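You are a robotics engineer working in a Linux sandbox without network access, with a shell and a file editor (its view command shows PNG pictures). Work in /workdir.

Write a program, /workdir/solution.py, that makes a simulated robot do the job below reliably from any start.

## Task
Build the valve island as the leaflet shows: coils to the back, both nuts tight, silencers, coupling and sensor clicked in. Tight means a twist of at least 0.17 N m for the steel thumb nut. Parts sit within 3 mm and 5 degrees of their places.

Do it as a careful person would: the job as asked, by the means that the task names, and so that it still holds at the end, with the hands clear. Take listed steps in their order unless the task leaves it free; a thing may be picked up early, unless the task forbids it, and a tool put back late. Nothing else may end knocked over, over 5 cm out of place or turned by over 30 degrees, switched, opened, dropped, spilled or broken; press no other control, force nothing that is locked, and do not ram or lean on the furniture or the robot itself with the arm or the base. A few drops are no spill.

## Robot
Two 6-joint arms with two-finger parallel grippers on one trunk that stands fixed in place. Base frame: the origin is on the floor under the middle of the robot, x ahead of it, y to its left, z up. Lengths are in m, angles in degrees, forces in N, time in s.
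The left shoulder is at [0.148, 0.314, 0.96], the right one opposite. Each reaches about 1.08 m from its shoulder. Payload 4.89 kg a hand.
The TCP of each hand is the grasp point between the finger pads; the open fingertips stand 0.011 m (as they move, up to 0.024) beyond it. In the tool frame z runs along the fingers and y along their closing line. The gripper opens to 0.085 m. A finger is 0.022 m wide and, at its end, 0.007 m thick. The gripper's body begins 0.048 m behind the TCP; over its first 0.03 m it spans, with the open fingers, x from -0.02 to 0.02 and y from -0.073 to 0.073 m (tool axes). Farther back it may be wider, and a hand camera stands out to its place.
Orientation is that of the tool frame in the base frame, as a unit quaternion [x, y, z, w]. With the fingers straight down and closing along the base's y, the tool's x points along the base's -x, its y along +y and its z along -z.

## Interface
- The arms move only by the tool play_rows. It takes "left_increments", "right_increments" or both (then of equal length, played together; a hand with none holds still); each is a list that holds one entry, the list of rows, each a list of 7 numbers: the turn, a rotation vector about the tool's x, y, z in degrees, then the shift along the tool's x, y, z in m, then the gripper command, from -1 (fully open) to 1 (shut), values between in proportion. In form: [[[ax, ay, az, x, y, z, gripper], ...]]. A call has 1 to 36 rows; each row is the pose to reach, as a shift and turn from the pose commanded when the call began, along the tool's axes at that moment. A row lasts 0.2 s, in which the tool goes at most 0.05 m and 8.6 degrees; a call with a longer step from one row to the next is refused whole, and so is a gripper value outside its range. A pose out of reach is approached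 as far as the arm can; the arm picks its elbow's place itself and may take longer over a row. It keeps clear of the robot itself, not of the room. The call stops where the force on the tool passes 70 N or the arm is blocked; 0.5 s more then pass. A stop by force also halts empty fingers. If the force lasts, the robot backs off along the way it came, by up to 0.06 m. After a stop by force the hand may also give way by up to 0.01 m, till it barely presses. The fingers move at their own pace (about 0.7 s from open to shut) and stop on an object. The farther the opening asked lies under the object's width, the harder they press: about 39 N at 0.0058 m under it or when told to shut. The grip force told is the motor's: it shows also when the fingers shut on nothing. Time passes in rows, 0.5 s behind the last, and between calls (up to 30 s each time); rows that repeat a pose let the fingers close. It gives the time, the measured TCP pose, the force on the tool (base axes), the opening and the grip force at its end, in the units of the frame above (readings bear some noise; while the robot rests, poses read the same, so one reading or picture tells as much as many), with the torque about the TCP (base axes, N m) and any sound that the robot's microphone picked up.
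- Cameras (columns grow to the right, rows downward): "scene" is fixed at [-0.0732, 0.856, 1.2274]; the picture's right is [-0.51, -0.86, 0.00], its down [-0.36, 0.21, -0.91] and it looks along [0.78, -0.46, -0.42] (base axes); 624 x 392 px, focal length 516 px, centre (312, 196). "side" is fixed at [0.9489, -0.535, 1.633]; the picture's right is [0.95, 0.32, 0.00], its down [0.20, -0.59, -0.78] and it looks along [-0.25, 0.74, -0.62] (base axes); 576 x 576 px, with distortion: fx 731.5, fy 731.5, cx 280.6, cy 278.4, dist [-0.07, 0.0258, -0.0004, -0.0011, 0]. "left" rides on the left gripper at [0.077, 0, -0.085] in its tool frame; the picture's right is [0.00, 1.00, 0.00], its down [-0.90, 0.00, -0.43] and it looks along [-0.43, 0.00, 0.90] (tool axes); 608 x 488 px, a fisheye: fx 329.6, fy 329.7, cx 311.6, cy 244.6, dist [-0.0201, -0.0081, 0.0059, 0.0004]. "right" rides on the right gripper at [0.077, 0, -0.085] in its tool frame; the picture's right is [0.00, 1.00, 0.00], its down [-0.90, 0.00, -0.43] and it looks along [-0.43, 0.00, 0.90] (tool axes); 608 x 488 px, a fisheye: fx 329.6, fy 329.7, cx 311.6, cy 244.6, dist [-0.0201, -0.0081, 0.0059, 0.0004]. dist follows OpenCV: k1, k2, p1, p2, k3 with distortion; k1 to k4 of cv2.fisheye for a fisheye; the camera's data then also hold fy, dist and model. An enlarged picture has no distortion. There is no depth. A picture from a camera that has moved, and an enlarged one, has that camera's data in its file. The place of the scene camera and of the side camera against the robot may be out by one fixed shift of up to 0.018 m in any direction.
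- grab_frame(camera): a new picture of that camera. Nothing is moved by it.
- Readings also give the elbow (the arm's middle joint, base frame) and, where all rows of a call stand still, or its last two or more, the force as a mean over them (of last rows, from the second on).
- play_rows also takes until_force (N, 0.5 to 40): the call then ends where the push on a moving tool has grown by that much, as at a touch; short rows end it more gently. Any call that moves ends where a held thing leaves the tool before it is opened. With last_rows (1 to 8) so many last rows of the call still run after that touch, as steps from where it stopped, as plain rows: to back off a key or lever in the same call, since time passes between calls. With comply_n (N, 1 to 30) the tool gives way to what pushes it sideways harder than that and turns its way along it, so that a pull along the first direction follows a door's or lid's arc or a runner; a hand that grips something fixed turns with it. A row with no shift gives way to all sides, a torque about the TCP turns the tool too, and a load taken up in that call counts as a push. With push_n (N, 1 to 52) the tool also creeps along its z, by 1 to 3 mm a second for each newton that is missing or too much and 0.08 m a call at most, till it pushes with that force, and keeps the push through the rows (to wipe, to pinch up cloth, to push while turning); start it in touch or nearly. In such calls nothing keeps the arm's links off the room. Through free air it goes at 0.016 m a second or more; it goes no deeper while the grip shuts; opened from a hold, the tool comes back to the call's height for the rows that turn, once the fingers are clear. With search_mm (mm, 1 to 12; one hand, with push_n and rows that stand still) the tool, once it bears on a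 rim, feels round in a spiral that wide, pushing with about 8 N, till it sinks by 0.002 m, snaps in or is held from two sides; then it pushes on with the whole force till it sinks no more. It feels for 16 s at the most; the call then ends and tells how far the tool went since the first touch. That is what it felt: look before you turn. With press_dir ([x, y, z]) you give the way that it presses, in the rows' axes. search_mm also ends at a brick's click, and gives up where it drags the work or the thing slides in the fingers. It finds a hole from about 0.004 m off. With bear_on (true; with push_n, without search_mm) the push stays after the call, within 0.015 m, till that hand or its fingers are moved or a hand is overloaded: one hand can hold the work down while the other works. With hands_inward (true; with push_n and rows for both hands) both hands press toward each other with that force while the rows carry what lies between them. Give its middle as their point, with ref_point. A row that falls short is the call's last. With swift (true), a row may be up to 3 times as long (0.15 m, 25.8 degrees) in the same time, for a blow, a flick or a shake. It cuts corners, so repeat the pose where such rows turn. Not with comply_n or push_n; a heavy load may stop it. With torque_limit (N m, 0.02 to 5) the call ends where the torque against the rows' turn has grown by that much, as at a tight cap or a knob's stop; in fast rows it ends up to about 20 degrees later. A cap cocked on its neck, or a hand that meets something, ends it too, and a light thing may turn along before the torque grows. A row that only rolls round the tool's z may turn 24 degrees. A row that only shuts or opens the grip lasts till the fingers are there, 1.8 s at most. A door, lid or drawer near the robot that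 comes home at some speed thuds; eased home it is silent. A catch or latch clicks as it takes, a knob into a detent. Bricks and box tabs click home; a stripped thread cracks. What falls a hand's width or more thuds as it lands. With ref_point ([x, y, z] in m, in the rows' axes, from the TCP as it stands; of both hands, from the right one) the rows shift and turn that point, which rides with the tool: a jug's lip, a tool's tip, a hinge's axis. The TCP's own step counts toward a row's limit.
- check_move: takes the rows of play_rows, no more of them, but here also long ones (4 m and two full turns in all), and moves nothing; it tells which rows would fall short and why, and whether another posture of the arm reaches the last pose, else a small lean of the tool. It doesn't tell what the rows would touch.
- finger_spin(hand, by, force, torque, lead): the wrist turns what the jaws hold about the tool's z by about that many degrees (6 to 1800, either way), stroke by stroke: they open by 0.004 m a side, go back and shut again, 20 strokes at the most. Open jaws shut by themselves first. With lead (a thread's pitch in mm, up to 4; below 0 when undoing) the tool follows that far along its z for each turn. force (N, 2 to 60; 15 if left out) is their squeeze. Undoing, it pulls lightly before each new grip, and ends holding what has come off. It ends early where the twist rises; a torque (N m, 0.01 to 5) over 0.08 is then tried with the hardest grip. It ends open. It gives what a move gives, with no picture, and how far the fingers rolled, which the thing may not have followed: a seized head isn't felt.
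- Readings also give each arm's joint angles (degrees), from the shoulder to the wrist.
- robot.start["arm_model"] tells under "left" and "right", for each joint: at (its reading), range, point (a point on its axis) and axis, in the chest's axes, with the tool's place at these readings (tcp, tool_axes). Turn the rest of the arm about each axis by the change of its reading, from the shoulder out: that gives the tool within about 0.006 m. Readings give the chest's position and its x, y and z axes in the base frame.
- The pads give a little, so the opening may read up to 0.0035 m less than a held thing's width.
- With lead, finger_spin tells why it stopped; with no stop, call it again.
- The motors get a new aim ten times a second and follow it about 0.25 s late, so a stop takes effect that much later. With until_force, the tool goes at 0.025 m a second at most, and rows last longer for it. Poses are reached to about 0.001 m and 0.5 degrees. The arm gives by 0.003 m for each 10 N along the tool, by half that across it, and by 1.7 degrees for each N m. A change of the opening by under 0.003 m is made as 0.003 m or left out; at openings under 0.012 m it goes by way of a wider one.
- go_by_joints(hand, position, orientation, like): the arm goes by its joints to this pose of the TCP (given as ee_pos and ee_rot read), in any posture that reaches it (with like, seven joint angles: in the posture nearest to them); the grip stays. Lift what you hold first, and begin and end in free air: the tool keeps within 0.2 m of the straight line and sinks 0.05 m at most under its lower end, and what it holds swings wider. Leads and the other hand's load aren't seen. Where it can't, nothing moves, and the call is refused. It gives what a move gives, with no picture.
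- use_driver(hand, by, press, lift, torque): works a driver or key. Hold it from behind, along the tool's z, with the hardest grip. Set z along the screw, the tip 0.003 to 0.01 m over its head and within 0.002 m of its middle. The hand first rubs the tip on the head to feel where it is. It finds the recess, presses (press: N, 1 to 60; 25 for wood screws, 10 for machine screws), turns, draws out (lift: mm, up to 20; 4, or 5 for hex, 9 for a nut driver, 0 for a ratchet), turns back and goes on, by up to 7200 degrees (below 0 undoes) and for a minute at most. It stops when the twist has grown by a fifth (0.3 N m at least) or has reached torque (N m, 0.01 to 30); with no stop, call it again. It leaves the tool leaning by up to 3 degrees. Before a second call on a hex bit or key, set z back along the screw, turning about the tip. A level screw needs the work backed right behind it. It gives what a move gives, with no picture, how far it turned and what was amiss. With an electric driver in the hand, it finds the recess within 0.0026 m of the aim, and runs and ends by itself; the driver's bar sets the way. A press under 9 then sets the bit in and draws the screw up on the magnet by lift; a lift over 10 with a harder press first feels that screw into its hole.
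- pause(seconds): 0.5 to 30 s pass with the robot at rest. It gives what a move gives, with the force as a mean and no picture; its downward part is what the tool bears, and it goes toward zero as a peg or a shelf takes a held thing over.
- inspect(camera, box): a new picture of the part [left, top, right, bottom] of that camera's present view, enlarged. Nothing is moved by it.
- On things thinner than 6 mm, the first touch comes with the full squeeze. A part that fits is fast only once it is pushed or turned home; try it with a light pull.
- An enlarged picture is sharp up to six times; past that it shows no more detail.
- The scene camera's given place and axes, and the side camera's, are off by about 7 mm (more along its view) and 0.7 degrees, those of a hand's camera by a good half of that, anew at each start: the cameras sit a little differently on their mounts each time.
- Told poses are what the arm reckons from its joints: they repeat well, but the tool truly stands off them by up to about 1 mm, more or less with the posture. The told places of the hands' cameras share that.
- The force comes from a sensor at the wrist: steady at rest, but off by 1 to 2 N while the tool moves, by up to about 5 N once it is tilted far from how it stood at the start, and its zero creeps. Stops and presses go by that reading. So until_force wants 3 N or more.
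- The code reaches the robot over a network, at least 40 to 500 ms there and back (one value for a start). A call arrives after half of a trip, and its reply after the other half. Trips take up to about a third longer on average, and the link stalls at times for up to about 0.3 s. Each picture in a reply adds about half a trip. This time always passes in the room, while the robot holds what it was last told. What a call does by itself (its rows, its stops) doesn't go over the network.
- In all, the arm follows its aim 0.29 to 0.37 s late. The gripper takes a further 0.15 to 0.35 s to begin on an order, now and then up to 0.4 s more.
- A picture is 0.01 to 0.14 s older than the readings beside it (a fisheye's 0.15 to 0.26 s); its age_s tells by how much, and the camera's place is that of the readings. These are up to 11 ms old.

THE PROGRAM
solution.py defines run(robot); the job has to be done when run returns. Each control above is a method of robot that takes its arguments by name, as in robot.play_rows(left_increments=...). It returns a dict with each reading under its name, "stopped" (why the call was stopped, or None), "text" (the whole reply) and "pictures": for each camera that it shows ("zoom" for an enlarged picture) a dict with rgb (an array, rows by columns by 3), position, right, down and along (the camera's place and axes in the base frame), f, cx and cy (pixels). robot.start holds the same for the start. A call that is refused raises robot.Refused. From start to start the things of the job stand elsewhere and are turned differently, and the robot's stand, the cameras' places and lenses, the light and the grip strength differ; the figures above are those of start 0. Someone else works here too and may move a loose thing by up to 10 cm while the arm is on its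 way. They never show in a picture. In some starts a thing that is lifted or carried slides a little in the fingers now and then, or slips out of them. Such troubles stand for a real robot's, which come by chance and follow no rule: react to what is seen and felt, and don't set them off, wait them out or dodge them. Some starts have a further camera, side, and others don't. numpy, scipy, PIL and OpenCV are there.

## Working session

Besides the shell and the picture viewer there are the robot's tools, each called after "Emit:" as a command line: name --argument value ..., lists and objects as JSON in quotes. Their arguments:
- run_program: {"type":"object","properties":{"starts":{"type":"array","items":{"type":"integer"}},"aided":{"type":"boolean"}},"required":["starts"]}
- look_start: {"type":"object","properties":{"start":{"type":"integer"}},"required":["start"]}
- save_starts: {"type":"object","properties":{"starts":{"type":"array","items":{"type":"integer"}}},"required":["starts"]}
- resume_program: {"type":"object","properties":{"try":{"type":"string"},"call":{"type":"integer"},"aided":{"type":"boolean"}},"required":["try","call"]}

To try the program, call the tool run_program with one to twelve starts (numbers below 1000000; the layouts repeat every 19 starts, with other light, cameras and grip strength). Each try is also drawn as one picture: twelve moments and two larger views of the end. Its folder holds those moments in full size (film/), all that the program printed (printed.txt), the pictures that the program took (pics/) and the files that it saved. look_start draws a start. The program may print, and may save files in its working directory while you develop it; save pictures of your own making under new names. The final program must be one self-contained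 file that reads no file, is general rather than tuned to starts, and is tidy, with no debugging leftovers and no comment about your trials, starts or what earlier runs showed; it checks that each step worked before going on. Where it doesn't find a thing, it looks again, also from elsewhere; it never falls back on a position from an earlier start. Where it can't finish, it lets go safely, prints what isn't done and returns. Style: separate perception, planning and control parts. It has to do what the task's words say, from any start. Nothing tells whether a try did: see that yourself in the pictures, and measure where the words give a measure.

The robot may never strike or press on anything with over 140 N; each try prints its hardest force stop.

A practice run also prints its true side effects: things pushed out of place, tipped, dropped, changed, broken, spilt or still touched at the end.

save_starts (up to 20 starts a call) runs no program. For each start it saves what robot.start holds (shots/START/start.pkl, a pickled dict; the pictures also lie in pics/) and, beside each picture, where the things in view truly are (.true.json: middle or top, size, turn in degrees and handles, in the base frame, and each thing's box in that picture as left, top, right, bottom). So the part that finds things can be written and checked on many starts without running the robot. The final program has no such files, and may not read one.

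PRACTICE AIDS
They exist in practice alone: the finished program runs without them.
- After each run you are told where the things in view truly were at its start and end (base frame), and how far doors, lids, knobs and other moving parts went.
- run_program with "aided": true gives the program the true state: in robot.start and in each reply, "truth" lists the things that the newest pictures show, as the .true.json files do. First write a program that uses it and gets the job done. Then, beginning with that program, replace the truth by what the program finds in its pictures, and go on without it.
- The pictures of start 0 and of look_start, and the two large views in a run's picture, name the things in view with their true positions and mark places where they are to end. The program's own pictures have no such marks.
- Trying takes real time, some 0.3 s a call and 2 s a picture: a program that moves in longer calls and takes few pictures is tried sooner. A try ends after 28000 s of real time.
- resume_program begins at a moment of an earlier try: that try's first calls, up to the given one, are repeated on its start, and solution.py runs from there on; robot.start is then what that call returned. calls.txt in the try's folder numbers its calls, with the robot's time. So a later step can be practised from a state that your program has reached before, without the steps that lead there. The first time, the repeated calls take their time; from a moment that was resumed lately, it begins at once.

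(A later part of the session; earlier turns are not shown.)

```bash
cd /workdir && cat src/d_find.py src/e_scene.py
```

```text
# ======================================================================================
# Perception: the manifold, the camera's mount and the loose parts
# ======================================================================================

def manifold_guesses(views, bench_height, count=2):
    """Rough poses of the manifold, best first: a bright plate of its size with darker ground all round."""
    cell, cells = 5 * MM, 300
    offsets = (np.arange(cells) - cells / 2) * cell
    grid = np.stack([*np.meshgrid(offsets, offsets), np.zeros((cells, cells))], -1)
    middle = frame([0.6, 0.2, bench_height - BENCH * MM])
    flats, hits, guesses = [], [], []
    for view in views:
        uv = view.project(carry(middle, grid))
        seen, tone = sample(view.clear, uv), sample(view.tones[..., 0], uv)
        flats.append(np.dstack([seen, seen * tone, seen * tone ** 2]))
    for yaw in range(0, 180, 3):
        spin = cv2.getRotationMatrix2D((cells / 2, cells / 2), yaw, 1)
        merit = sum(plate_merit(cv2.warpAffine(flat, spin, (cells, cells))) for flat in flats)
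        hits.append((merit.max(), middle @ turn("z", yaw) @ frame(grid[np.unravel_index(merit.argmax(), merit.shape)])))
    for _, pose in sorted(hits, key=lambda hit: -hit[0]):
        if len(guesses) < count and all(gap(pose, other)[0] > 0.12 for other in guesses):
            guesses.append(pose if pose[:2, 1] @ pose[:2, 3] > 0 else pose @ turn("z", 180))
    return guesses


def plate_merit(flat):
    """Rates each cell of a top view (seen, tone, squared tone) as the middle of the manifold."""
    def patch(size, shift=(0, 0)):
        sums = np.roll(cv2.blur(flat, size), shift, (1, 0))
        seen = np.maximum(sums[..., 0], 1e-3)
        return sums[..., 1] / seen, sums[..., 2] / seen, seen

    top, square, seen = patch((61, 13))
    sides = [patch((61, 3), (0, s * 11)) for s in (-1, 1)] + [patch((4, 13), (s * 36, 0)) for s in (-1, 1)]
    contrast = np.min([np.where(part > 0.3, top - tone, 9) for tone, _, part in sides], 0)
    uneven = np.sqrt(np.maximum(square - top ** 2, 0))
    return np.clip(contrast - uneven, 0, 0.6) * seen * (seen > 0.5) * np.mean([side[2] for side in sides], 0)


def square_grid(half, step):
    offsets = np.arange(-round(half / step), round(half / step) + 1) * step
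    return np.array([(x, y, 0) for x in offsets for y in offsets])


def lock_on_manifold(view, guess, reach):
    """The manifold as this one picture shows it, from a guess that may be off by reach (metres)."""
    shifts = square_grid(reach, 2.5 * MM) @ view.pose[:3, :3].T
    middle, towards = guess[:3, 3], view.eye - guess[:3, 3]
    hits = []
    for nearer in np.arange(-reach, reach + MM, 8 * MM):
        for yaw in np.arange(-2, 3) * reach / (15 * MM):
            pose = frame(middle + unit(towards) * nearer, guess[:3, :3]) @ turn("z", yaw)
            merit = edge_scores(view, MANIFOLD, pose, shifts, 2.5 * MM)[0]
            hits.append((merit.max(), shifted(pose, shifts[merit.argmax()])))
    best = sorted(hits, key=lambda hit: -hit[0])[:3]
    fits = [refine(MANIFOLD, pose, [view], (30, 30, 30, 1.5, 1.5, 5), (5 * MM, 3 * MM, 2 * MM, MM)) for _, pose in best]
    return max(fits, key=lambda fit: fit.support)


def manifold_nearby(view, manifold, covers=()):
    """The manifold as a close picture shows it, with the small errors of the arm's posture and of the camera."""
    shifts = square_grid(2.5 * MM, 0.5 * MM)
    merit = share_of([edge_scores(view, MANIFOLD, manifold, shifts, 0.7 * MM, covers)])
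    start = shifted(manifold, shifts[np.argmax(merit - 0.03 * np.sum(shifts ** 2, 1) / MM ** 2)])
    return refine(MANIFOLD, start, [view], (0.7, 0.7, 0.4, 0.1, 0.1, 0.2), (MM, 0.7 * MM, 0.5 * MM),
                  prior=manifold, covers=covers)


def calibrate(camera, views, poses):
    """Finds the camera's true mount, and returns the one manifold pose that agrees with all the views."""
    manifold = frame(np.mean([pose[:3, 3] for pose in poses], 0)) @ turn("z", heading(poses[0]))
    for _ in range(2):
        matches = [match_edges(view, MANIFOLD, pose, 1.5 * MM) for view, pose in zip(views, poses)]
        mount, start = camera.mount, manifold

        def misses(x):
            camera.mount = mount @ twist(x[:6])
            pose = start @ twist(np.r_[x[6:9], 0, 0, x[9]])
            return np.concatenate([m.misses(pose) * m.weights for m in matches] + [x[:6] * 50])

        x = least_squares(misses, np.zeros(10), x_scale=1e-3).x
        x = least_squares(misses, x, x_scale=1e-3, loss="cauchy", f_scale=0.5).x
        misses(x)
        manifold = start @ twist(np.r_[x[6:9], 0, 0, x[9]])
        poses = [manifold] * len(views)
    return manifold


def balance_colours(camera, views, manifold):
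    """Sets the camera's gains so that the bench has its known colour."""
    points = carry(manifold, square_grid(0.2, 0.01) * [1.7, 1, 1] + [0, 0, BENCH * MM])
    pixels = [sample(view.rgb, uv)[sample(view.clear, uv) > 0.99] for view in views for uv in [view.project(points)]]
    camera.gains = (BENCH_COLOUR / np.median(np.vstack(pixels), 0)).astype(np.float32)


def find_leaflet(views, manifold):
    """The leaflet stands behind the manifold and faces the robot."""
    shifts = np.array([(x, y, 0) for x in range(-180, 181, 5) for y in range(-70, 71, 5)]) * MM @ manifold[:3, :3].T
    hits = []
    for yaw in (-4, 0, 4):
        guess = manifold @ at_mm(0, 160, BENCH) @ turn("z", yaw) @ turn("x", -LEAFLET_LEAN)
        merit = sum(edge_scores(view, LEAFLET, guess, shifts, 5 * MM)[0] for view in views)
        merit *= share_of(colour_scores(view, LEAFLET, guess, shifts) for view in views)
        hits.append((merit.max(), shifted(guess, shifts[merit.argmax()])))
    _, pose = max(hits, key=lambda hit: hit[0])
    return refine(LEAFLET, pose, views, (20, 20, 1, 0.5, 0.2, 5), (10 * MM, 6 * MM, 3 * MM, 2 * MM), axes=manifold)


class TopView:
    """Several pictures seen as maps of level planes, on a grid in the manifold's frame."""

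    CELL = 2.5 * MM

    def __init__(self, views, manifold, bounds):
        self.views, self.manifold = views, manifold
        x0, x1, y0, y1 = np.array(bounds) * MM
        self.grid = np.dstack(np.meshgrid(np.arange(x0, x1, self.CELL), np.arange(y0, y1, self.CELL), 0.0))

    def unexplained(self, view, colour, known):
        """Two layers: how much the picture shows the colour apart from known things, and where it could do so."""
        seen = view.clear * (1 - view.silhouette([OTHER_LEAFLET], self.manifold))
        alike = {colour, LOOKALIKES.get(colour, colour)}
        if colour == "pale":
            seen *= view.silhouette([box(*WORKTOP, BENCH - 1, BENCH)], self.manifold)
        for shape, pose in known:
            mask = view.silhouette([s for s in shape.solids if alike & {s.top, s.side}], pose)
            seen *= 1 - cv2.dilate(mask, np.ones((3, 3)))
        return np.dstack([seen * view.likeness(colour) / 255, seen])

    def colour_maps(self, colour, heights, known):
        """How much each cell shows the colour at each height."""
        points = carry(self.manifold, self.grid + np.multiply.outer(heights, UP)[:, None, None]).astype(np.float32)
        total = sum(sample(self.unexplained(view, colour, known), view.project(points)) for view in self.views)
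        return total[..., 0] / np.maximum(total[..., 1], 0.8)

    def patches(self, colour, size, heights, known, count):
        """Frames on the likeliest patches of that colour and size."""
        yaws = np.arange(0, 180, 7 * MM / size.max() / DEG) if np.ptp(size) > 4 * MM else [0]
        offsets = square_grid(np.linalg.norm(size) / 2 + 8 * MM, self.CELL)
        side, kernels = round(len(offsets) ** 0.5), []
        for yaw in yaws:
            beyond = (np.abs(offsets @ turn("z", yaw)[:3, :2]) - size / 2).max(1).reshape(side, side).T
            inner, ring = beyond < -MM, (beyond > 2 * MM) & (beyond < 8 * MM)
            kernels.append((inner / inner.sum() - 0.6 * ring / ring.sum()).astype(np.float32))
        hits = []
        for height, layer in zip(heights, self.colour_maps(colour, heights, known)):
            merits = np.array([cv2.filter2D(layer, -1, kernel, borderType=cv2.BORDER_CONSTANT) for kernel in kernels])
            merit = merits.max(0)
            for row, column in np.argwhere((merit > 0.12) & (merit == cv2.dilate(merit, np.ones((7, 7))))):
                local = frame(self.grid[row, column] + UP * height) @ turn("z", yaws[merits[:, row, column].argmax()])
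                hits.append((merit[row, column], self.manifold @ local))
        found = []
        for _, pose in sorted(hits, key=lambda hit: -hit[0]):
            if len(found) < count and all(np.linalg.norm((pose - other)[:2, 3]) > 14 * MM for other in found):
                found.append(pose)
        return found


def is_level(pose):
    return np.abs(pose[2, :3]).max() > np.cos(2 * DEG)


def fit_part(kind, guesses, views, covers, reach=12 * MM):
    """The best fit of a part near any of the guessed poses."""
    centre = carry(guesses[0], kind.shape.centre)
    views = [view for view in views if any(view.shows(p) for p in [centre, *carry(guesses[0], kind.shape.ends)])]
    views = sorted(views, key=lambda view: -view.scale(centre) * view.shows(centre))[:4]
    if not views:
        return Fit(guesses[0], 0, 0, 0)
    step = reach / 4
    shifts = np.vstack([square_grid(reach, step) + UP * level * step for level in (-4, -2, 0, 2, 4)])
    hits = [best_shift(kind.shape, guess, views, shifts, step, covers=covers) for guess in guesses]
    reaches, fits = (max(1.5 * step, 3 * MM), 2 * MM, MM, 0.5 * MM), []
    for _, pose in sorted(hits, key=lambda hit: -hit[0])[:3]:
        fit = refine(kind.shape, pose, views, (6, 6, 6, 0.3, 0.3, 10), reaches, covers=covers)
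        tilted = refine(kind.shape, fit.pose, views, (6, 6, 6, 10, 10, 10), reaches, covers=covers)
        fits.append(fit if is_level(fit.pose) and fit.rating > tilted.rating - 0.05 else tilted)
        if fits[-1].rating > 0.8 and len(fits) > 1:
            break
    return max(fits, key=lambda fit: fit.rating)


def fit_held(kind, expected, views, covers):
    """The part in the hand: where it is expected, unless it has plainly slid or turned between the pads.

    The first view is that of the hand's own camera.
    """
    tool = views[0].carrier
    options = dict(covers=[(views[0].hand, tool), *covers], held=True)

    def best(reach, step, tilts, spread):
        shifts = square_grid(reach, step)[:, [0, 2, 1]] @ tool[:3, :3].T
        guesses = (tool @ turn("y", tilt) @ inverse(tool) @ expected for tilt in tilts)
        hits = [best_shift(kind.shape, guess, views, shifts, step, **options) for guess in guesses]
        fits = [refine(kind.shape, pose, views, spread, (1.2 * step, 0.7 * MM, 0.5 * MM), axes=tool,
                       prior=expected if reach < 3 * MM else None, **options)
                for _, pose in sorted(hits, key=lambda hit: -hit[0])[:3]]
        return max(fits, key=lambda fit: fit.rating)

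    still = best(2 * MM, 0.5 * MM, (-2, 0, 2), (1, 0.7, 0.7, 1, 1.5, 1))
    slid = best(14 * MM, MM, range(-30, 31, 3), (3, 0.7, 3, 1, 5, 1))
    dbg("   still", f"{still.rating:.2f} slid {slid.rating:.2f}")
    return slid if slid.rating > still.rating + 0.06 and slid.support > 0.5 else still


def with_hexagon(kind, pose, views, covers):
    """The pose of a fitting, turned about its axis as its hexagon is."""
    def merit(turned):
        return share_of(edge_scores(view, kind.detailed, turned, NO_SHIFT, 0.3 * MM, covers) for view in views)[0]

    return max((pose @ turn("z", angle) for angle in range(-30, 30, 2)), key=merit)


def support_gap(shape, pose, manifold, known):
    """How far a thing floats above what would bear it; below zero if it is sunk into it. The leaflet bears nothing."""
    points = carry(pose, shape.skin)
    distances = [(other.distance(carry(inverse(place), points)).min(), other) for other, place in known]
    return min(points[:, 2].min() - manifold[2, 3] - BENCH * MM,
               *(distance for distance, other in distances if other is not LEAFLET or distance < -5 * MM))


def lies_well(shape, pose, manifold, known):
    """Whether a thing can lie there: on the bench or on something known, and not inside it."""
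    x, y, _ = carry(inverse(manifold) @ pose, shape.centre) / MM
    on_worktop = WORKTOP[0] < x < WORKTOP[1] and WORKTOP[2] < y < WORKTOP[3]
    return on_worktop and abs(support_gap(shape, pose, manifold, known)) < 5 * MM


def tumbled_guesses(kind, point, top, known):
    """Poses of a part that lies askew near the point: a swarm of them is bred for agreement with its colours."""
    points, normals, colours = kind.shape.swatches
    points, rng = points - kind.shape.centre, np.random.default_rng(0)
    layers = [{name: top.unexplained(view, name, known) @ np.float32([1, -0.3]) for name in set(colours)}
              for view in top.views]

    def merits(turns, centres):
        world, agreeing, facing = points @ turns.transpose(0, 2, 1) + centres[:, None], 0, 0
        for view, layer in zip(top.views, layers):
            uv = view.project(world)
            weights = np.maximum(np.sum(normals @ turns.transpose(0, 2, 1) * unit(view.eye - world), 2), 0)
            for name, likeness in layer.items():
                agreeing += (sample(likeness, uv[:, colours == name]) * weights[:, colours == name]).sum(1)
            facing += weights.sum(1)
        return agreeing / np.maximum(facing, 1)

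    turns, centres = Rotation.random(3000, rng).as_matrix(), point + rng.normal(0, kind.shape.radius / 6, (3000, 3))
    for survivors, spread in ((60, 1.0), (40, 0.6), (20, 0.35), (12, 0.2), (12, 0.1)):
        ranked, best = np.argsort(-merits(turns, centres))[:400], []
        for i in ranked:
            if len(best) < survivors and all(np.sum(turns[i] * turns[j]) < 1 + 2 * np.cos(20 * DEG) for j in best):
                best.append(i)
        parents = np.r_[best, np.resize(best, 1500)]
        noise = rng.normal(0, spread, (len(parents), 6)) * (np.arange(len(parents)) >= len(best))[:, None]
        turns = Rotation.from_rotvec(noise[:, :3] * 10 * DEG).as_matrix() @ turns[parents]
        centres = centres[parents] + noise[:, 3:] * 5 * MM
    return [frame(centre, axes) @ frame(-kind.shape.centre) for axes, centre in zip(turns[:len(best)], centres)]


def resting_fits(kind, rests, top, floors, known, count):
    """Fits of parts that lie in the given ways at any of the heights (MM)."""
    for rest in rests:
        middle, size = kind.patch(rest)
        heights = [round(floor + middle[2] / MM) // 4 * 4 * MM for floor in floors]
        for patch in top.patches(kind.colour, size, heights, known, count + 2):
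            for way in (rest, kind.rests[0]) if kind.shape.is_round and rest[2, 2] < 0.9 else (rest,):
                guesses = [patch @ spin @ frame(-kind.patch(way)[0]) @ way for spin in kind.doubts(way)]
                yield fit_part(kind, guesses, top.views, known)


def tumbled_fits(kind, top, floors, known, count):
    """Fits of parts that lean on something, at any angle."""
    heights = np.arange(min(floors) + 4, max(floors) + 30, 8) * MM
    for patch in top.patches(kind.colour, np.full(2, kind.patch(kind.rests[0])[1].min()), heights, known, count + 1):
        yield fit_part(kind, tumbled_guesses(kind, patch[:3, 3], top, known), top.views, known, reach=6 * MM)


def distinct(kind, fits, manifold, known):
    """The fits that make sense, best first, without doubles."""
    found = []
    for fit in sorted(fits, key=lambda fit: -fit.rating):
        centres = [carry(other.pose, kind.shape.centre) for other in found]
        is_new = all(np.linalg.norm(carry(fit.pose, kind.shape.centre) - centre) > 14 * MM for centre in centres)
        if is_new and lies_well(kind.shape, fit.pose, manifold, known):
            found.append(fit)
    return found
@dataclass(eq=False)
class Place:
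    """Where a part belongs, in the manifold's frame."""
    name: str
    kind: Kind
    pose: np.ndarray
    entry: float        # how far (MM) above that it first meets its pins, stud or port
    slack: float = 2.5  # how far (MM) above that it may come to bear when it is lowered


@dataclass(eq=False)
class Part:
    kind: Kind
    pose: np.ndarray = None         # None while it is lost or in the hand
    place: Place = None             # set once it is built in
    last_seen: np.ndarray = None
    set_aside: bool = False
    gap: float = 0.0                # how far it stands above its seat

    def lose(self):
        if self.pose is not None:
            self.pose, self.last_seen, self.set_aside = None, carry(self.pose, self.kind.shape.centre), False


class Scene:
    """What is known about the bench."""

    def __init__(self, manifold, leaflet):
        self.manifold, self.leaflet = manifold, leaflet
        self.leaflet_moved = False
        self.parts = [Part(kind) for kind in KINDS for _ in range(kind.count)]
        self.leads = {}         # for each kind, the fits of the last search that were too poor to count
        self.refuted = []       # kinds and spots where a close look showed no such part
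        self.misses = []        # tool poses in which the fingers failed to take a part

    def things(self, without=None):
        """Pairs of shape and pose; the manifold is the first."""
        parts = [(p.kind.shape, p.pose) for p in self.parts if p.pose is not None and p is not without]
        return [(MANIFOLD, self.manifold), (FIXTURES, self.manifold), (OTHER_KIT, self.manifold),
                (LEAFLET, self.leaflet), (LEAFLET_FOOT, self.leaflet @ turn("x", LEAFLET_LEAN)), *parts]

    def lost(self, kind):
        return [part for part in self.parts if part.kind is kind and part.pose is None]

    def loose(self, kind):
        return [part for part in self.parts if part.kind is kind and part.pose is not None and not part.place]

    def all_loose(self):
        return [part for kind in KINDS for part in self.loose(kind)]

    def refutations(self, kind, pose):
        centre = carry(pose, kind.shape.centre)
        return sum(other is kind and np.linalg.norm(spot - centre) < 15 * MM for other, spot in self.refuted)

    def search(self, views, bounds=WORKTOP, floors=(BENCH, BENCH + 12)):
        """Looks in the views for the lost parts: for those that plainly stand upright first, then lying in any way."""
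        top = TopView(views, self.manifold, bounds)
        for thorough, least in ((False, 0.6), (True, 0.45)):
            for kind in KINDS:
                lost, known = self.lost(kind), self.things()
                if lost:
                    fits = self.candidates(kind, top, floors, known, len(lost), thorough)
                    fits = [fit for fit in fits if self.refutations(kind, fit.pose) < 2]
                    self.leads[kind] = [fit for fit in fits if 0.2 < fit.rating <= least]
                    for part, fit in zip(lost, fits):
                        if fit.rating > least:
                            part.pose, part.last_seen = kind.righted(fit.pose), None
                        dbg("search", kind.name, thorough, f"{fit.rating:.2f}", desc(inverse(self.manifold) @ fit.pose)) if fit.rating < 0.6 or len(floors) > 2 or thorough else None

    def candidates(self, kind, top, floors, known, count, thorough=True):
        """Fits of parts of the kind, best first. The less usual ways to lie count only if they fit plainly better."""
        upright = resting_fits(kind, kind.rests[:1], top, floors, known, count + 3 * thorough)
        found = distinct(kind, upright, self.manifold, known)
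        for fits in (resting_fits(kind, kind.rests[1:], top, floors, known, count),
                     tumbled_fits(kind, top, floors, known, count)):
            if thorough and sum(fit.rating > 0.75 for fit in found) < count:
                others = [replace(fit, support=0.93 * fit.support) for fit in fits]
                found = distinct(kind, found + others, self.manifold, known)
        return found

    def recheck(self, views):
        """Follows the loose parts that have shifted a little, and gives up those that are plainly gone."""
        for part in self.all_loose():
            centre = carry(part.pose, part.kind.shape.centre)
            near = [view for view in views if view.shows(centre) and view.scale(centre) > 0.9 / MM]
            if len(near) > 1:
                fit = fit_part(part.kind, [part.pose], near, self.things(part), reach=6 * MM)
                dbg("recheck", part.kind.name, f"{fit.rating:.2f} seen {fit.seen:.1f}", gap(fit.pose, part.pose)) if fit.rating < 0.6 or gap(fit.pose, part.pose)[0] > 3 * MM else None
                if fit.rating > 0.6:
                    part.pose = fit.pose
                elif fit.seen > 1.2 and fit.rating < 0.35:
                    part.lose()

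    def measure(self, part, views):
        """The fit of a part in close views. If it is a poor one, the part may lie another way up."""
        kind, others = part.kind, self.things(part)

        def floating(pose):
            return support_gap(kind.shape, pose, self.manifold, others)

        def merit(fit):
            return fit.rating * (1 - 0.5 * ramp(abs(floating(fit.pose)), 1.2 * MM, 3.7 * MM))

        def settled(pose):
            tilt = 0.3 if is_level(pose) else 3
            start = shifted(pose, -UP * floating(pose))
            return refine(kind.shape, start, views, (6, 6, 0.05, tilt, tilt, 5), covers=others)

        fits = [fit_part(kind, [part.pose], views, others, reach=6 * MM)]
        if fits[0].rating < 0.7 and views:
            placed = carry(inverse(self.manifold) @ part.pose, kind.shape.corners) / MM
            (x0, y0, floor), (x1, y1, _) = placed.min(0) - [30, 30, 0], placed.max(0) + 30
            fits += self.candidates(kind, TopView(views, self.manifold, (x0, x1, y0, y1)), [floor], others, 1)
        fits = [max(fits, key=lambda fit: fit.rating)]
        fits += [fit_part(kind, [fits[0].pose @ move], views, others, reach=3 * MM) for move in kind.lookalikes]
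        fit = max(fits, key=merit)
        if views and abs(floating(fit.pose)) > 1.2 * MM:
            fit = max(fit, settled(fit.pose), settled(part.pose), key=merit)
        fit.pose = kind.righted(with_hexagon(kind, fit.pose, views, others) if kind.detailed else fit.pose)
        return fit

    def measure_placed(self, part, views):
        """The fit of a part that its pins, stud or port keep from going sideways: seated, unless it plainly is not."""
        shape, others, shifts = part.kind.shape, self.things(part), np.outer(np.arange(-2, 16, 0.5), UP * MM)
        _, lifted = best_shift(shape, part.pose, views, shifts, 0.7 * MM, covers=others)
        seated, raised = (refine(shape, start, views, (0.6, 0.6, 2, 3, 3, 1), (1.5 * MM, MM, 0.5 * MM), covers=others)
                          for start in (part.pose, lifted))
        return raised if raised.rating > seated.rating + 0.06 else seated


def leaflet_steps():
    """The places in the order of the leaflet."""
    def port(name, kind):
        return Place(name, kind, at_mm(*PORTS[name][:2], -SEAT_DEPTH) @ turn("z", 30), SEAT_DEPTH, 7)

    return [*(Place(f"gasket {i + 1}", GASKETS, at_mm(x), PIN_TOP) for i, x in enumerate(STATIONS)),
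            *(Place(kind.name, kind, at_mm(x, 0, 4), PIN_TOP - 4) for kind, x in zip(VALVES, STATIONS)),
            port("back silencer", SILENCERS), port("front silencer", SILENCERS),
            port("sensor", SENSORS), port("coupling", COUPLINGS),
            Place("hold-down bar", BARS, at_mm(0, 0, 38), STUD_TOP - 38),
            *(Place(f"{side} nut", NUTS, at_mm(x, 0, 48), STUD_TOP - 48, 9)
              for side, x in zip(("left", "right"), STUDS))]
```

```bash
cd /workdir && cat src/f_reach.py src/g_plan.py
```

```text
# ======================================================================================
# Planning: reach and clearance
# ======================================================================================

def swing(axis, a, b):
    """The angle (degrees) from a to b about the axis."""
    return np.arctan2(axis @ np.cross(a, b), a @ b - (a @ axis) * (b @ axis)) / DEG


def wrapped(degrees):
    return (degrees + 180) % 360 - 180


@dataclass
class Posture:
    roll: float         # the last joint's reading
    bend: float         # the elbow's angle away from the stretched arm
    links: np.ndarray   # points along the wrist and forearm


class Reach:
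    """Inverse kinematics of one arm, for the posture family it starts in (elbow up)."""

    LINK_RADIUS = 0.06

    def __init__(self, model, chest):
        self.points = carry(chest, model["point"])
        self.axes = unit(np.array(model["axis"]) @ chest[:3, :3].T)
        tcp, tool_axes = carry(chest, model["tcp"]), np.array(model["tool_axes"]) @ chest[:3, :3].T
        base, shoulder, _, elbow, wrist, hinge, _ = self.points
        across = self.axes[1]
        self.tool_length = (tcp - hinge) @ tool_axes[2]
        centre = tcp - self.tool_length * tool_axes[2]
        self.sideways = (centre - base) @ across
        self.wrist_sideways = (wrist - centre) @ across
        self.wrist_length = (centre - wrist) @ unit(np.cross(across, -tool_axes[2]))
        self.upper, self.fore = np.linalg.norm(np.cross([elbow - shoulder, wrist - elbow], across), axis=1)
        self.roll_sense = np.sign(self.axes[6] @ tool_axes[2])
        roll = swing(tool_axes[2], np.cross(across, -tool_axes[2]), tool_axes[0])
        self.roll_zero = model["at"][6] - self.roll_sense * roll
        self.roll_limit = min(np.abs(model["range"][6])) - 6

    def posture(self, pose):
        base, along = self.points[0], pose[:3, 2]
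        centre = pose[:3, 3] - self.tool_length * along
        out = (centre - base) * [1, 1, 0]
        bearing = np.arctan2(out[1], out[0]) - np.arcsin(np.clip(self.sideways / np.linalg.norm(out), -1, 1))
        forward = np.array([np.cos(bearing), np.sin(bearing), 0])
        across = np.array([-forward[1], forward[0], 0])
        hinge = unit(np.cross(across, -along))
        corner = centre - self.wrist_length * hinge
        span = np.array([(corner - base) @ forward, corner[2] - base[2]])
        cosine = (span @ span - self.upper ** 2 - self.fore ** 2) / (2 * self.upper * self.fore)
        bend = np.arccos(np.clip(cosine, -1, 1))
        rise = np.arctan2(span[1], span[0])
        rise += np.arctan2(self.fore * np.sin(bend), self.upper + self.fore * np.cos(bend))
        elbow = base + self.upper * (np.cos(rise) * forward + np.sin(rise) * UP)
        wrist = corner + self.wrist_sideways * across
        links = [centre + 0.05 * along, centre - 0.02 * along, corner, (corner + wrist) / 2,
                 *np.linspace(wrist, elbow, 6)]
        roll = wrapped(self.roll_zero + self.roll_sense * swing(along, hinge, pose[:3, 0]))
        return Posture(roll, bend / DEG, np.array(links))

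    def allows(self, pose):
        posture = self.posture(pose)
        return 15 < posture.bend < 158 and abs(posture.roll) < self.roll_limit

    def between(self, a, b, share):
        """A pose on the straight way from a to b; the last joint turns the way that keeps it in its range."""
        first, last = self.posture(a).roll, self.posture(b).roll
        lean = np.cross(a[:3, 2], b[:3, 2])
        lean = unit(lean) * np.arctan2(np.linalg.norm(lean), a[:3, 2] @ b[:3, 2])
        pose = frame(a[:3, 3] + (b[:3, 3] - a[:3, 3]) * share, cv2.Rodrigues(lean * share)[0] @ a[:3, :3])
        return pose @ turn("z", self.roll_sense * (first + (last - first) * share - self.posture(pose).roll))


def tool_axes(facing, lean=0.0):
    """Fingers down with the camera looking towards the compass direction; lean tips the fingers that way."""
    return turn("z", facing) @ turn("y", 180 - lean)


def looking_at(point, distance, facing, lean, mount):
    """The tool pose that puts the point in the middle of the hand camera's picture."""
    axes = tool_axes(facing, lean)
    return shifted(axes, point - carry(axes @ mount, [0, 0, distance]))
class Obstacles:
    """Everything on the bench but one part, for clearance checks."""

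    def __init__(self, scene, reach, without=None, filled=()):
        """filled are places to be taken as if their parts were already there."""
        self.reach, self.manifold, self.misses = reach, scene.manifold, scene.misses
        self.to_bench = inverse(scene.manifold)
        things = [(shape, self.to_bench @ pose) for shape, pose in scene.things(without)]
        things += [(SURROUNDINGS, np.eye(4)), *((place.kind.shape, place.pose) for place in filled)]
        self.solids = [(solid, inverse(pose)) for shape, pose in things for solid in shape.solids]
        corners = [carry(pose, solid.corners) for shape, pose in things for solid in shape.solids]
        self.low, self.high = np.array([c.min(0) for c in corners]), np.array([c.max(0) for c in corners])

    def distance(self, pose, points, limit):
        """The least distance, up to the limit, between anything and the points carried by the pose."""
        points = carry(self.to_bench @ pose, points)
        close = ((self.low - limit < points.max(0)) & (self.high + limit > points.min(0))).all(1)
        for i in np.flatnonzero(close):
            near = points[((points > self.low[i] - limit) & (points < self.high[i] + limit)).all(1)]
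            if len(near):
                solid, back = self.solids[i]
                limit = min(limit, solid.distance(carry(back, near)).min())
                if limit < 0:
                    break
        return limit

    def height(self, pose, points):
        return carry(self.to_bench @ pose, points)[:, 2].min() - BENCH * MM

    def is_inland(self, pose, points, margin):
        """Whether the points keep that far from the bench's front and right edges."""
        points = carry(self.to_bench @ pose, points)
        return min(points[:, 1].min() - WORKTOP[2] * MM, WORKTOP[1] * MM - points[:, 0].max()) > margin

    def arm_fits(self, tool):
        """Whether the arm reaches the pose with its wrist and forearm clear."""
        if not self.reach.allows(tool):
            return False
        room, links = self.reach.LINK_RADIUS + 10 * MM, self.reach.posture(tool).links
        return min(self.height(np.eye(4), links), self.distance(np.eye(4), links, room)) >= room

    def room(self, tool, points, limit):
        return min(self.height(tool, points), self.distance(tool, points, limit)) if self.arm_fits(tool) else -1

    def is_roomy(self, tool, points, height=0.0):
        return self.room(tool, points, 15 * MM) >= 15 * MM and self.height(tool, points) > height

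    def is_free(self, a, b, points, margin):
        distance, angle = gap(a, b)
        angle = max(angle, abs(self.reach.posture(a).roll - self.reach.posture(b).roll))
        shares = np.linspace(0, 1, 2 + int(distance / 0.012 + angle / 6))
        return all(self.room(self.reach.between(a, b, share), points, margin) >= margin for share in shares)

    def is_open(self, way, points, margin):
        return all(self.is_free(a, b, points, margin) for a, b in zip(way, way[1:]))

    def route(self, start, goal, points, margin=12 * MM):
        """Waypoints for the tool with the points that it carries: straight, or up, across and down."""
        rooms = [self.room(pose, points, margin) for pose in (start, goal)]
        if min(rooms) > 0 and self.is_free(start, goal, points, max(min(rooms) - MM, 0.8 * min(rooms))):
            return [goal]
        for rise in np.arange(0, 0.32, 0.02):
            level = max(start[2, 3], goal[2, 3]) + rise
            for backs in ((0, 0), (0, HOVER), (HOVER, 0), (HOVER, HOVER)):
                up, down = ([pose, backed(pose, back), self.raised(backed(pose, back), level)]
                            for pose, back in zip((start, goal), backs))
                tops = [up[-1], down[-1]]
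                ways = (tops, [tops[0], *map(self.drawn_forward, tops), tops[1]])
                across = next((way for way in ways if self.is_open(way, points, margin)), None)
                legs = zip((up, down), rooms)
                if across and all(room <= 0 or self.is_open(leg, points, 0.6 * room) for leg, room in legs):
                    way = up + across + down[::-1]
                    return [b for a, b in zip(way, way[1:-1]) if max(gap(a, b)[0] / MM, gap(a, b)[1]) > 1] + [goal]
                if not across and rise < 0.1:
                    break
        raise Trouble("there is no free way for the hand")

    def raised(self, pose, level):
        """The pose at that height at least, drawn towards the shoulder as far as the arm's reach demands."""
        pose = shifted(pose, UP * max(level - pose[2, 3], 0))
        inward = unit((self.reach.points[0] - pose[:3, 3]) * [1, 1, 0])
        nearer = (shifted(pose, inward * step) for step in np.arange(0, 0.1, 0.01))
        return next(filter(self.reach.allows, nearer), pose)

    def drawn_forward(self, pose):
        behind = max(0.0, (self.to_bench @ pose)[1, 3] - 0.02)
        return shifted(pose, -behind * self.manifold[:3, 1])

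    def way_out(self, tool, points):
        """Where to take the hand from close quarters: straight up, or back along its fingers."""
        if abs(tool[2, 1]) > 0.5:
            return backed(tool, HOVER)

        def least_room(goal):
            return min(self.room(blend(tool, goal, share), points, 3 * MM) for share in (0.15, 0.3, 0.6, 1))

        return max((self.raised(tool, tool[2, 3] + HOVER), backed(tool, HOVER)), key=least_room)

    def viewpoints(self, point, distance, count, mount, points):
        """Tool poses with room for the hand, from which the camera sees the point from very different sides."""
        poses = [looking_at(point, distance + more, heading(self.manifold, 1) + facing, lean, mount)
                 for more in (0, 0.06) for lean in (-20, 0, 15, 35) for facing in range(-180, 180, 45)]
        poses = [pose for pose in poses if self.is_roomy(pose, points, HOVER)]
        sights = np.array([unit((pose @ mount)[:3, 3] - point) for pose in poses]).reshape(-1, 3)
        chosen = []
        for _ in range(min(count, len(poses))):
            apart = np.min([np.linalg.norm(sights - sights[i], axis=1) for i in chosen], 0) if chosen else 0
            chosen.append(np.argmax(apart + 2 * sights[:, 2]))
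        return sorted((poses[i] for i in chosen), key=lambda pose: self.reach.posture(pose).roll)

    def side_view(self, hover, points, sideways=False):
        """A pose beside the hover, from which the camera sees the same spot from another direction."""
        steps = ((-95, 0, -15), (0, 70, -15), (0, -70, -15), (-70, 50, -40), (-70, -50, -40), (60, 0, -30), (0, 0, -60))
        poses = (hover @ at_mm(*step) for step in sorted(steps, key=lambda step: sideways and not step[1]))
        return next((pose for pose in poses if self.is_roomy(pose, points, 0.06)), hover)

    def resting_places(self, kind, rest, near):
        """Poses to set a part down in: roomy, well within reach, and away from the island and the bench's edge."""
        spots = [(x, y, BENCH) for x in range(-380, 361, 20) for y in range(-200, 100, 20)]
        spots += [np.add(RACK, (x, y, 0)) for x in range(-40, 41, 20) for y in (-8, 0, 8) if kind is BARS]
        probes, rated = kind.shape.skin[::len(kind.shape.skin) // 60], []
        for spot in spots:
            base = at_mm(*spot)
            if self.reach.posture(shifted(tool_axes(0), (self.manifold @ base)[:3, 3])).bend < 50:
                continue
            for yaw in (0,) if spot[2] > BENCH or kind.shape.is_round else (0, 45, 90, 135):
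                local = base @ turn("z", yaw) @ rest
                points = carry(local, probes)
                room = self.distance(self.manifold @ at_mm(z=10) @ local, probes, 45 * MM)
                is_safe = self.is_inland(self.manifold, points, 30 * MM + 0.6 * np.ptp(points[:, 2]))
                if room > 9.5 * MM and is_safe and ISLAND.distance(points).min() > 70 * MM:
                    way = np.linalg.norm(carry(self.manifold, base[:3, 3]) - near)
                    rated.append((room - 0.05 * way, self.manifold @ local))
        found = []
        for _, pose in sorted(rated, key=lambda entry: -entry[0]):
            if len(found) < 4 and all(gap(pose, other)[0] > 0.04 for other in found):
                found.append(pose)
        spins = range(0, 360, 180 if kind is BARS or rest[2, 2] > 0.9 and not kind.shape.is_round else 45)
        return [frame(middle) @ turn("z", spin) @ frame(-middle) @ pose
                for pose in found for middle in [carry(pose, kind.shape.centre)] for spin in spins]


# ======================================================================================
# Planning: grasps
# ======================================================================================

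PAD_WIDTH, PAD_THICKNESS = 22 * MM, 7 * MM
FLOOR_GAP = 0.7 * MM
HOVER = 70 * MM
RELEASE_GAP = 3.5 * MM
LEAN_LIMIT = 56
ASIDE_COST = 6
CROWDED_COST = 3.5
LEAFLET_GAP = 18 * MM
LEAFLET_PUSH = 24 * MM


@dataclass
class Grasp:
    tool: np.ndarray    # the tool's pose in the part's frame
    width: float
    cost: float


@dataclass
class Plan:
    tool: np.ndarray    # where the hand takes hold
    grasp: Grasp
    opening: float      # of the fingers on the way in
    goal: np.ndarray    # where the part is taken
    cost: float
    final: bool = True  # False if it is only set down there, to be taken anew


def grasps(kind, pose, goal, lean_limit):
    """The ways to hold a part that suit both the way it lies and the way it is to lie."""
    downs = [-pose[2, :3], -goal[2, :3]]
    floors = [(kind.shape.corners @ down).max() for down in downs]
    ways = list(kind.pinches)
    if kind.detailed and abs(pose[2, 2]) < 0.8:
        ways.append(replace(ways[0], across=unit(np.cross(UP, downs[0]))))
    for way in ways:
        level = [down - (down @ way.across) * way.across for down in downs]
        if min(np.linalg.norm(down) for down in level) < 0.6:
            continue
        to_pick = swing(way.across, level[1], level[0])
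        for angle in {*range(-50, 51, 10), -45, 45, round(to_pick), round(to_pick / 2)}:
            along = cv2.Rodrigues(way.across * angle * DEG)[0] @ unit(level[1])
            pick_lean, put_lean = (angle_between(along, down) for down in downs)
            if pick_lean <= LEAN_LIMIT and put_lean <= lean_limit:
                cost = way.cost + (pick_lean / 30) ** 2 + (put_lean / max(20, 0.6 * lean_limit)) ** 2
                for across in (way.across, -way.across):
                    axes = np.column_stack([np.cross(across, along), across, along])
                    yield from pad_places(kind, way, axes, zip(downs, floors), cost)


def pad_places(kind, way, axes, floors, cost):
    """Grasps with the given tool axes, with the pads at various places on the part's faces."""
    face, floors = way.face @ axes, [(down @ axes, floor) for down, floor in floors]
    middle, reach = face.mean(0), np.abs(face[:, 0] - face[:, 0].mean()).max()
    covered = (np.abs(face[:, 0] - middle[0]) < PAD_WIDTH / 2) & (face[:, 2] < face[:, 2].min() + kind.depth * MM)
    whole = min(len(face), covered.sum() + 1)
    by_corner = kind is NUTS and all(down[2] < np.cos(30 * DEG) for down, _ in floors)
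    end_on = kind.detailed and axes[2, 2] < -np.cos(15 * DEG)
    leeway = max(reach - 6 * MM, 8 * MM if by_corner else 4 * MM if end_on else 0)
    for aside in np.arange(-24, 25, 4) * MM:
        if abs(aside) > leeway:
            continue
        x = middle[0] + aside + kind.offset * MM
        within = face[np.abs(face[:, 0] - x) < PAD_WIDTH / 2 - MM]
        if not len(within):
            continue
        corner = np.array([PAD_WIDTH / 2, way.width / 2 + PAD_THICKNESS])
        deepest = min(within[:, 2].min() + kind.depth * MM,
                      *((floor - FLOOR_GAP - down[:2] @ (x, middle[1]) - np.abs(down[:2]) @ corner) / down[2]
                        for down, floor in floors))
        for tip in deepest - np.array([0, 1, 3, 6, 9]) * MM:
            held = within[within[:, 2] < tip]
            if len(held) > 0.3 * whole and tip - held[:, 2].min() > 2.5 * MM:
                lever = np.linalg.norm(held.mean(0)[0] - middle[0] - kind.offset * MM)
                price = cost + 6 * max(0.0, 1 - len(held) / whole) + (lever / 0.016) ** 2 + abs(aside) / 0.016
                yield Grasp(frame(axes @ [x, middle[1], tip - fingertip(way.width)], axes), way.width, price)


def cheapest(choices, count=None):
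    return sorted(choices, key=lambda choice: choice.cost)[:count]


def backed(tool, distance):
    return tool @ frame([0, 0, -distance])


def loosened(width):
    return min(FULL_OPENING, width + 2 * RELEASE_GAP)


def hand_cost(obstacles, tool, opening, lenient=False):
    """How awkward it is to bring the hand to that pose along its fingers; infinite if it cannot get there."""
    tool = shifted(tool, UP * 2 * MM * lenient)
    hand, ample = hand_shape(round(opening / MM)), 6 * MM
    if (obstacles.height(tool, hand.corners) < 0 or obstacles.height(tool, HAND_CAMERA.corners) < 15 * MM
            or not obstacles.arm_fits(tool) or not obstacles.arm_fits(backed(tool, HOVER))
            or obstacles.distance(tool, hand.skin, MM) < 0.2 * MM):
        return np.inf
    room = obstacles.distance(shifted(tool, UP * (ample - FLOOR_GAP)), hand.skin, ample)
    for distance in (15 * MM, 35 * MM, HOVER):
        room = room if room < MM else min(room, obstacles.distance(backed(tool, distance), hand.skin[::3], ample))
    if room < MM:
        return np.inf
    posture = obstacles.reach.posture(tool)
    return 0.2 * ((ample - room) / MM) ** 2 + 0.4 * (posture.roll / 150) ** 2 + max(0.0, 30 - posture.bend) / 15


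def pick_cost(obstacles, tool, opening, width):
    """As hand_cost, and more if the fingers come close to something, shut on it, or have failed just there before."""
    cost = hand_cost(obstacles, tool, opening)
    if cost < np.inf:
        room, left = (obstacles.distance(tool, hand_shape(round(span / MM)).skin, 3 * MM) for span in (opening, width))
        cost += 0.15 * (3 - room / MM) ** 2 + 3 * ramp(left, 0.3 * MM, -0.7 * MM)
        for miss in obstacles.misses:
            cost += 2 * (gap(tool, miss)[0] < 6 * MM and abs(tool[:3, 1] @ miss[:3, 1]) > 0.95)
    return cost


def plan_move(kind, pose, goals, lean_limit, obstacles, tool_now):
    """The best way to take a part from where it lies to any of the goals, which all lie the same way up."""
    best = None
    for grasp in cheapest(grasps(kind, pose, goals[0], lean_limit)):
        bound = best.cost if best else np.inf
        if grasp.cost >= bound:
            break
        tool = pose @ grasp.tool
        cost = grasp.cost + 0.5 * gap(tool_now, tool)[1] / 180
        wide, tight = (min(FULL_OPENING, grasp.width + spare * MM) for spare in (12, 7))
        cost, opening = min((cost + pick_cost(obstacles, tool, wide, grasp.width), wide),
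                            (cost + pick_cost(obstacles, tool, tight, grasp.width) + 0.7, tight))
        for goal in goals if cost < bound else ():
            total = cost + hand_cost(obstacles, goal @ grasp.tool, loosened(grasp.width))
            if total < bound:
                best, bound = Plan(tool, grasp, opening, goal, total), total
    return best


def plan_direct(part, place, obstacles, tool_now):
    goals = [obstacles.manifold @ place.pose @ twin for twin in part.kind.symmetries if twin[2, 2] > 0]
    return plan_move(part.kind, part.pose, goals, part.kind.lean, obstacles, tool_now)


def canted(kind, pose, axis, angle):
    """The part rolled up on its lower edge, as pads that come down askew will hold it."""
    centre = carry(pose, kind.shape.centre)
    rolled = frame(centre) @ twist(np.r_[0, 0, 0, unit(axis) * angle * DEG]) @ frame(-centre) @ pose
    lowest = [carry(p, kind.shape.corners)[:, 2].min() for p in (pose, rolled)]
    return shifted(rolled, UP * (lowest[0] - lowest[1]))


def variants(kind, pose):
    """Pairs of price and pose: the ways to regard the part, some of which may give the hand more room."""
    if kind.shape.is_round and abs(pose[2, 2]) < 0.8:
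        pose = pose @ turn("z", swing(UP, kind.resting(kind.falls[0])[2, :3], pose[2, :3]))
    yield 0, pose
    if kind is BARS and pose[2, 2] > 0.9:
        yield from ((abs(angle) / 6, canted(kind, pose, pose[:3, 0], angle)) for angle in (7, -7, 12, -12))
    elif kind.shape.is_round and pose[2, 2] > 0.9:
        yield from ((0, pose @ turn("z", angle)) for angle in (7.5, 3.75, 11.25))


def can_take(kind, pose, obstacles):
    """Whether a part that lay so could be taken up with ease; in a way that rights it, unless it is upright."""
    rests = [rest for rest in kind.releases if rest[2, 2] > pose[2, 2] + 0.3] or kind.rests[:1]
    return any(hand_cost(obstacles, pose @ grasp.tool, min(FULL_OPENING, grasp.width + 12 * MM)) < 2.5
               for rest in rests for grasp in cheapest(grasps(kind, pose, rest, LEAN_LIMIT), 24))


def plan_aside(part, obstacles, tool_now):
    """Plans to set the part down in an open spot, as nearly upright as one grasp can turn it."""
    kind = part.kind
    for rest in kind.releases:
        falls_flat = 0.5 < rest[2, 2] < 0.9
        if rest[2, 2] < part.pose[2, 2] - 0.75 or falls_flat and part.pose[2, 2] > 0.5:
            continue
        goals = obstacles.resting_places(kind, rest, part.pose[:3, 3])
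        goals, plans = [goal for goal in goals if falls_flat or can_take(kind, goal, obstacles)], []
        for price, pose in variants(kind, part.pose) if goals else ():
            plan = plan_move(kind, pose, goals, LEAN_LIMIT, obstacles, tool_now)
            if plan:
                plan.final, plan.cost = False, plan.cost + ASIDE_COST + price
                plans.append(plan)
                if plan.cost < ASIDE_COST + 2:
                    break
        if plans:
            return min(plans, key=lambda plan: plan.cost)
    return None


def plan_part(part, place, obstacles, tool_now):
    """Plans to take the part to its place; or aside, if it has no place yet or cannot get there well in one grasp."""
    plan = plan_direct(part, place, obstacles, tool_now) if place else None
    if plan and (plan.cost < ASIDE_COST + 1 or part.set_aside):
        return plan
    return next(iter(cheapest(filter(None, (plan, plan_aside(part, obstacles, tool_now))))), None)


def crowded_parts(scene, reach, steps, tool_now):
    """The loose parts that would be hard to get at once the steps before theirs are done."""
    for part in (part for part in scene.all_loose() if not part.set_aside):
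        if ISLAND.distance(carry(inverse(scene.manifold) @ part.pose, part.kind.shape.skin)).min() < 0.09:
            due = max(i for i, place in enumerate(steps) if place.kind is part.kind)
            plan = plan_direct(part, steps[due], Obstacles(scene, reach, part, steps[:due]), tool_now)
            if not plan or plan.cost > CROWDED_COST:
                yield part


def easiest(parts, place, scene, reach, tool_now):
    """Of several like parts, the one that goes to the place most easily."""
    def cost(part):
        plan = plan_direct(part, place, Obstacles(scene, reach, part), tool_now)
        return plan.cost if plan else np.inf

    return min(parts, key=cost) if len(parts) > 1 else parts[0]


def plan_touch(part, obstacles, tool_now):
    """The tool pose in which the shut fingers stand upright on top of the part's middle."""
    shape = part.kind.shape
    points, middle = carry(part.pose, shape.skin), carry(part.pose, shape.centre)
    middle[2] = points[np.linalg.norm((points - middle)[:, :2], axis=1) < PAD_WIDTH / 2, 2].max()
    tools = [shifted(tool_axes(facing), middle + UP * fingertip(0)) for facing in range(0, 360, 15)]
    return min(tools, key=lambda tool: hand_cost(obstacles, tool, 0) + gap(tool_now, tool)[1] / 180)


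def slides(part, obstacles, tool_now):
    """The shifts by which fingers on top of the part can slide it over the bench, shortest first."""
    yield np.zeros(3)
    shape, lifted = part.kind.shape, shifted(part.pose, UP * 2 * MM)
    would_topple = part.kind.detailed and abs(part.pose[2, 2]) > 0.7
    if would_topple or obstacles.height(part.pose, shape.corners) > 4 * MM:
        return
    tool, room = plan_touch(part, obstacles, tool_now), obstacles.distance(lifted, shape.skin, 1.5 * MM) - 0.5 * MM
    for distance in (12 * MM, 25 * MM, 45 * MM):
        for angle in range(0, 360, 45):
            by = turn("z", heading(obstacles.manifold) + angle)[:3, 0] * distance
            if obstacles.is_inland(shifted(part.pose, by), shape.corners, 15 * MM) and all(
                    obstacles.distance(shifted(lifted, by * share), shape.skin, 2 * MM) > room
                    and hand_cost(obstacles, shifted(tool, by * share), 0) < np.inf for share in (1, 0.7, 0.4, 0.1)):
                yield by


def part_in_the_way(part, scene, reach, tool_now):
    """A loose neighbour that can be set aside, and without which the hand could get at the part."""
    points = carry(part.pose, part.kind.shape.skin)
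    for other in scene.all_loose():
        if other is not part and other.kind.shape.distance(carry(inverse(other.pose), points)).min() < 60 * MM:
            changed = copy(scene)
            changed.parts = [rest for rest in scene.parts if rest is not other]
            if (plan_aside(part, Obstacles(changed, reach, part), tool_now)
                    and plan_aside(other, Obstacles(scene, reach, other), tool_now)):
                return other
    return None


def plan_freeing(part, scene, reach, tool_now):
    """For a part that the hand cannot get at: how far to push the leaflet back, and how to slide the part then.

    If nothing is sure to help, the part is slid to where it has the most room.
    """
    chances = []
    for push in (0,) if scene.leaflet_moved else (0, LEAFLET_PUSH):
        changed = copy(scene)
        changed.leaflet = shifted(scene.leaflet, scene.manifold[:3, 1] * push)
        obstacles = Obstacles(changed, reach, part)
        for by in slides(part, obstacles, tool_now):
            if (push or by.any()) and can_take(part.kind, shifted(part.pose, by), obstacles):
                return push, by
            if by.any() and not push:
                chances.append((obstacles.distance(shifted(part.pose, by), part.kind.shape.skin, 50 * MM), by))
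    if not chances:
        raise Trouble(f"the hand cannot get at the {part.kind.name}")
    return 0, max(chances, key=lambda chance: chance[0])[1]


def plan_leaflet_touch(leaflet, obstacles):
    """The tool pose in which the shut fingers are just short of the leaflet's middle, low down."""
    axes = tool_axes(heading(leaflet, 1), 15)
    for height in (22, 45, 70):
        tool = shifted(axes, carry(leaflet, np.array([0, -LEAFLET_GAP, height * MM])) - axes[:3, 2] * fingertip(0))
        if hand_cost(obstacles, tool, 0) < np.inf:
            return tool
    raise Trouble("the hand cannot get at the leaflet")


def plan_rest(kind, in_hand, width, obstacles, tool_now):
    """A pose in an open spot in which the part can be set down just as it lies in the hand, or else nearly down."""
    as_it_hangs = kind.resting(frame(rotation=(tool_now @ in_hand)[:3, :3]))
    rests = [*sorted(kind.rests, key=lambda rest: (rest @ inverse(in_hand))[2, 2]), as_it_hangs]
    goals = [goal for rest in rests for goal in obstacles.resting_places(kind, rest, tool_now[:3, 3])]
    for goal in (shifted(goal, UP * rise * MM) for rise in (0, 5, 12, 25) for goal in goals):
        if hand_cost(obstacles, goal @ inverse(in_hand), loosened(width), lenient=True) < np.inf:
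            return goal
    raise Trouble(f"there is no spot to set the {kind.name} down")
```

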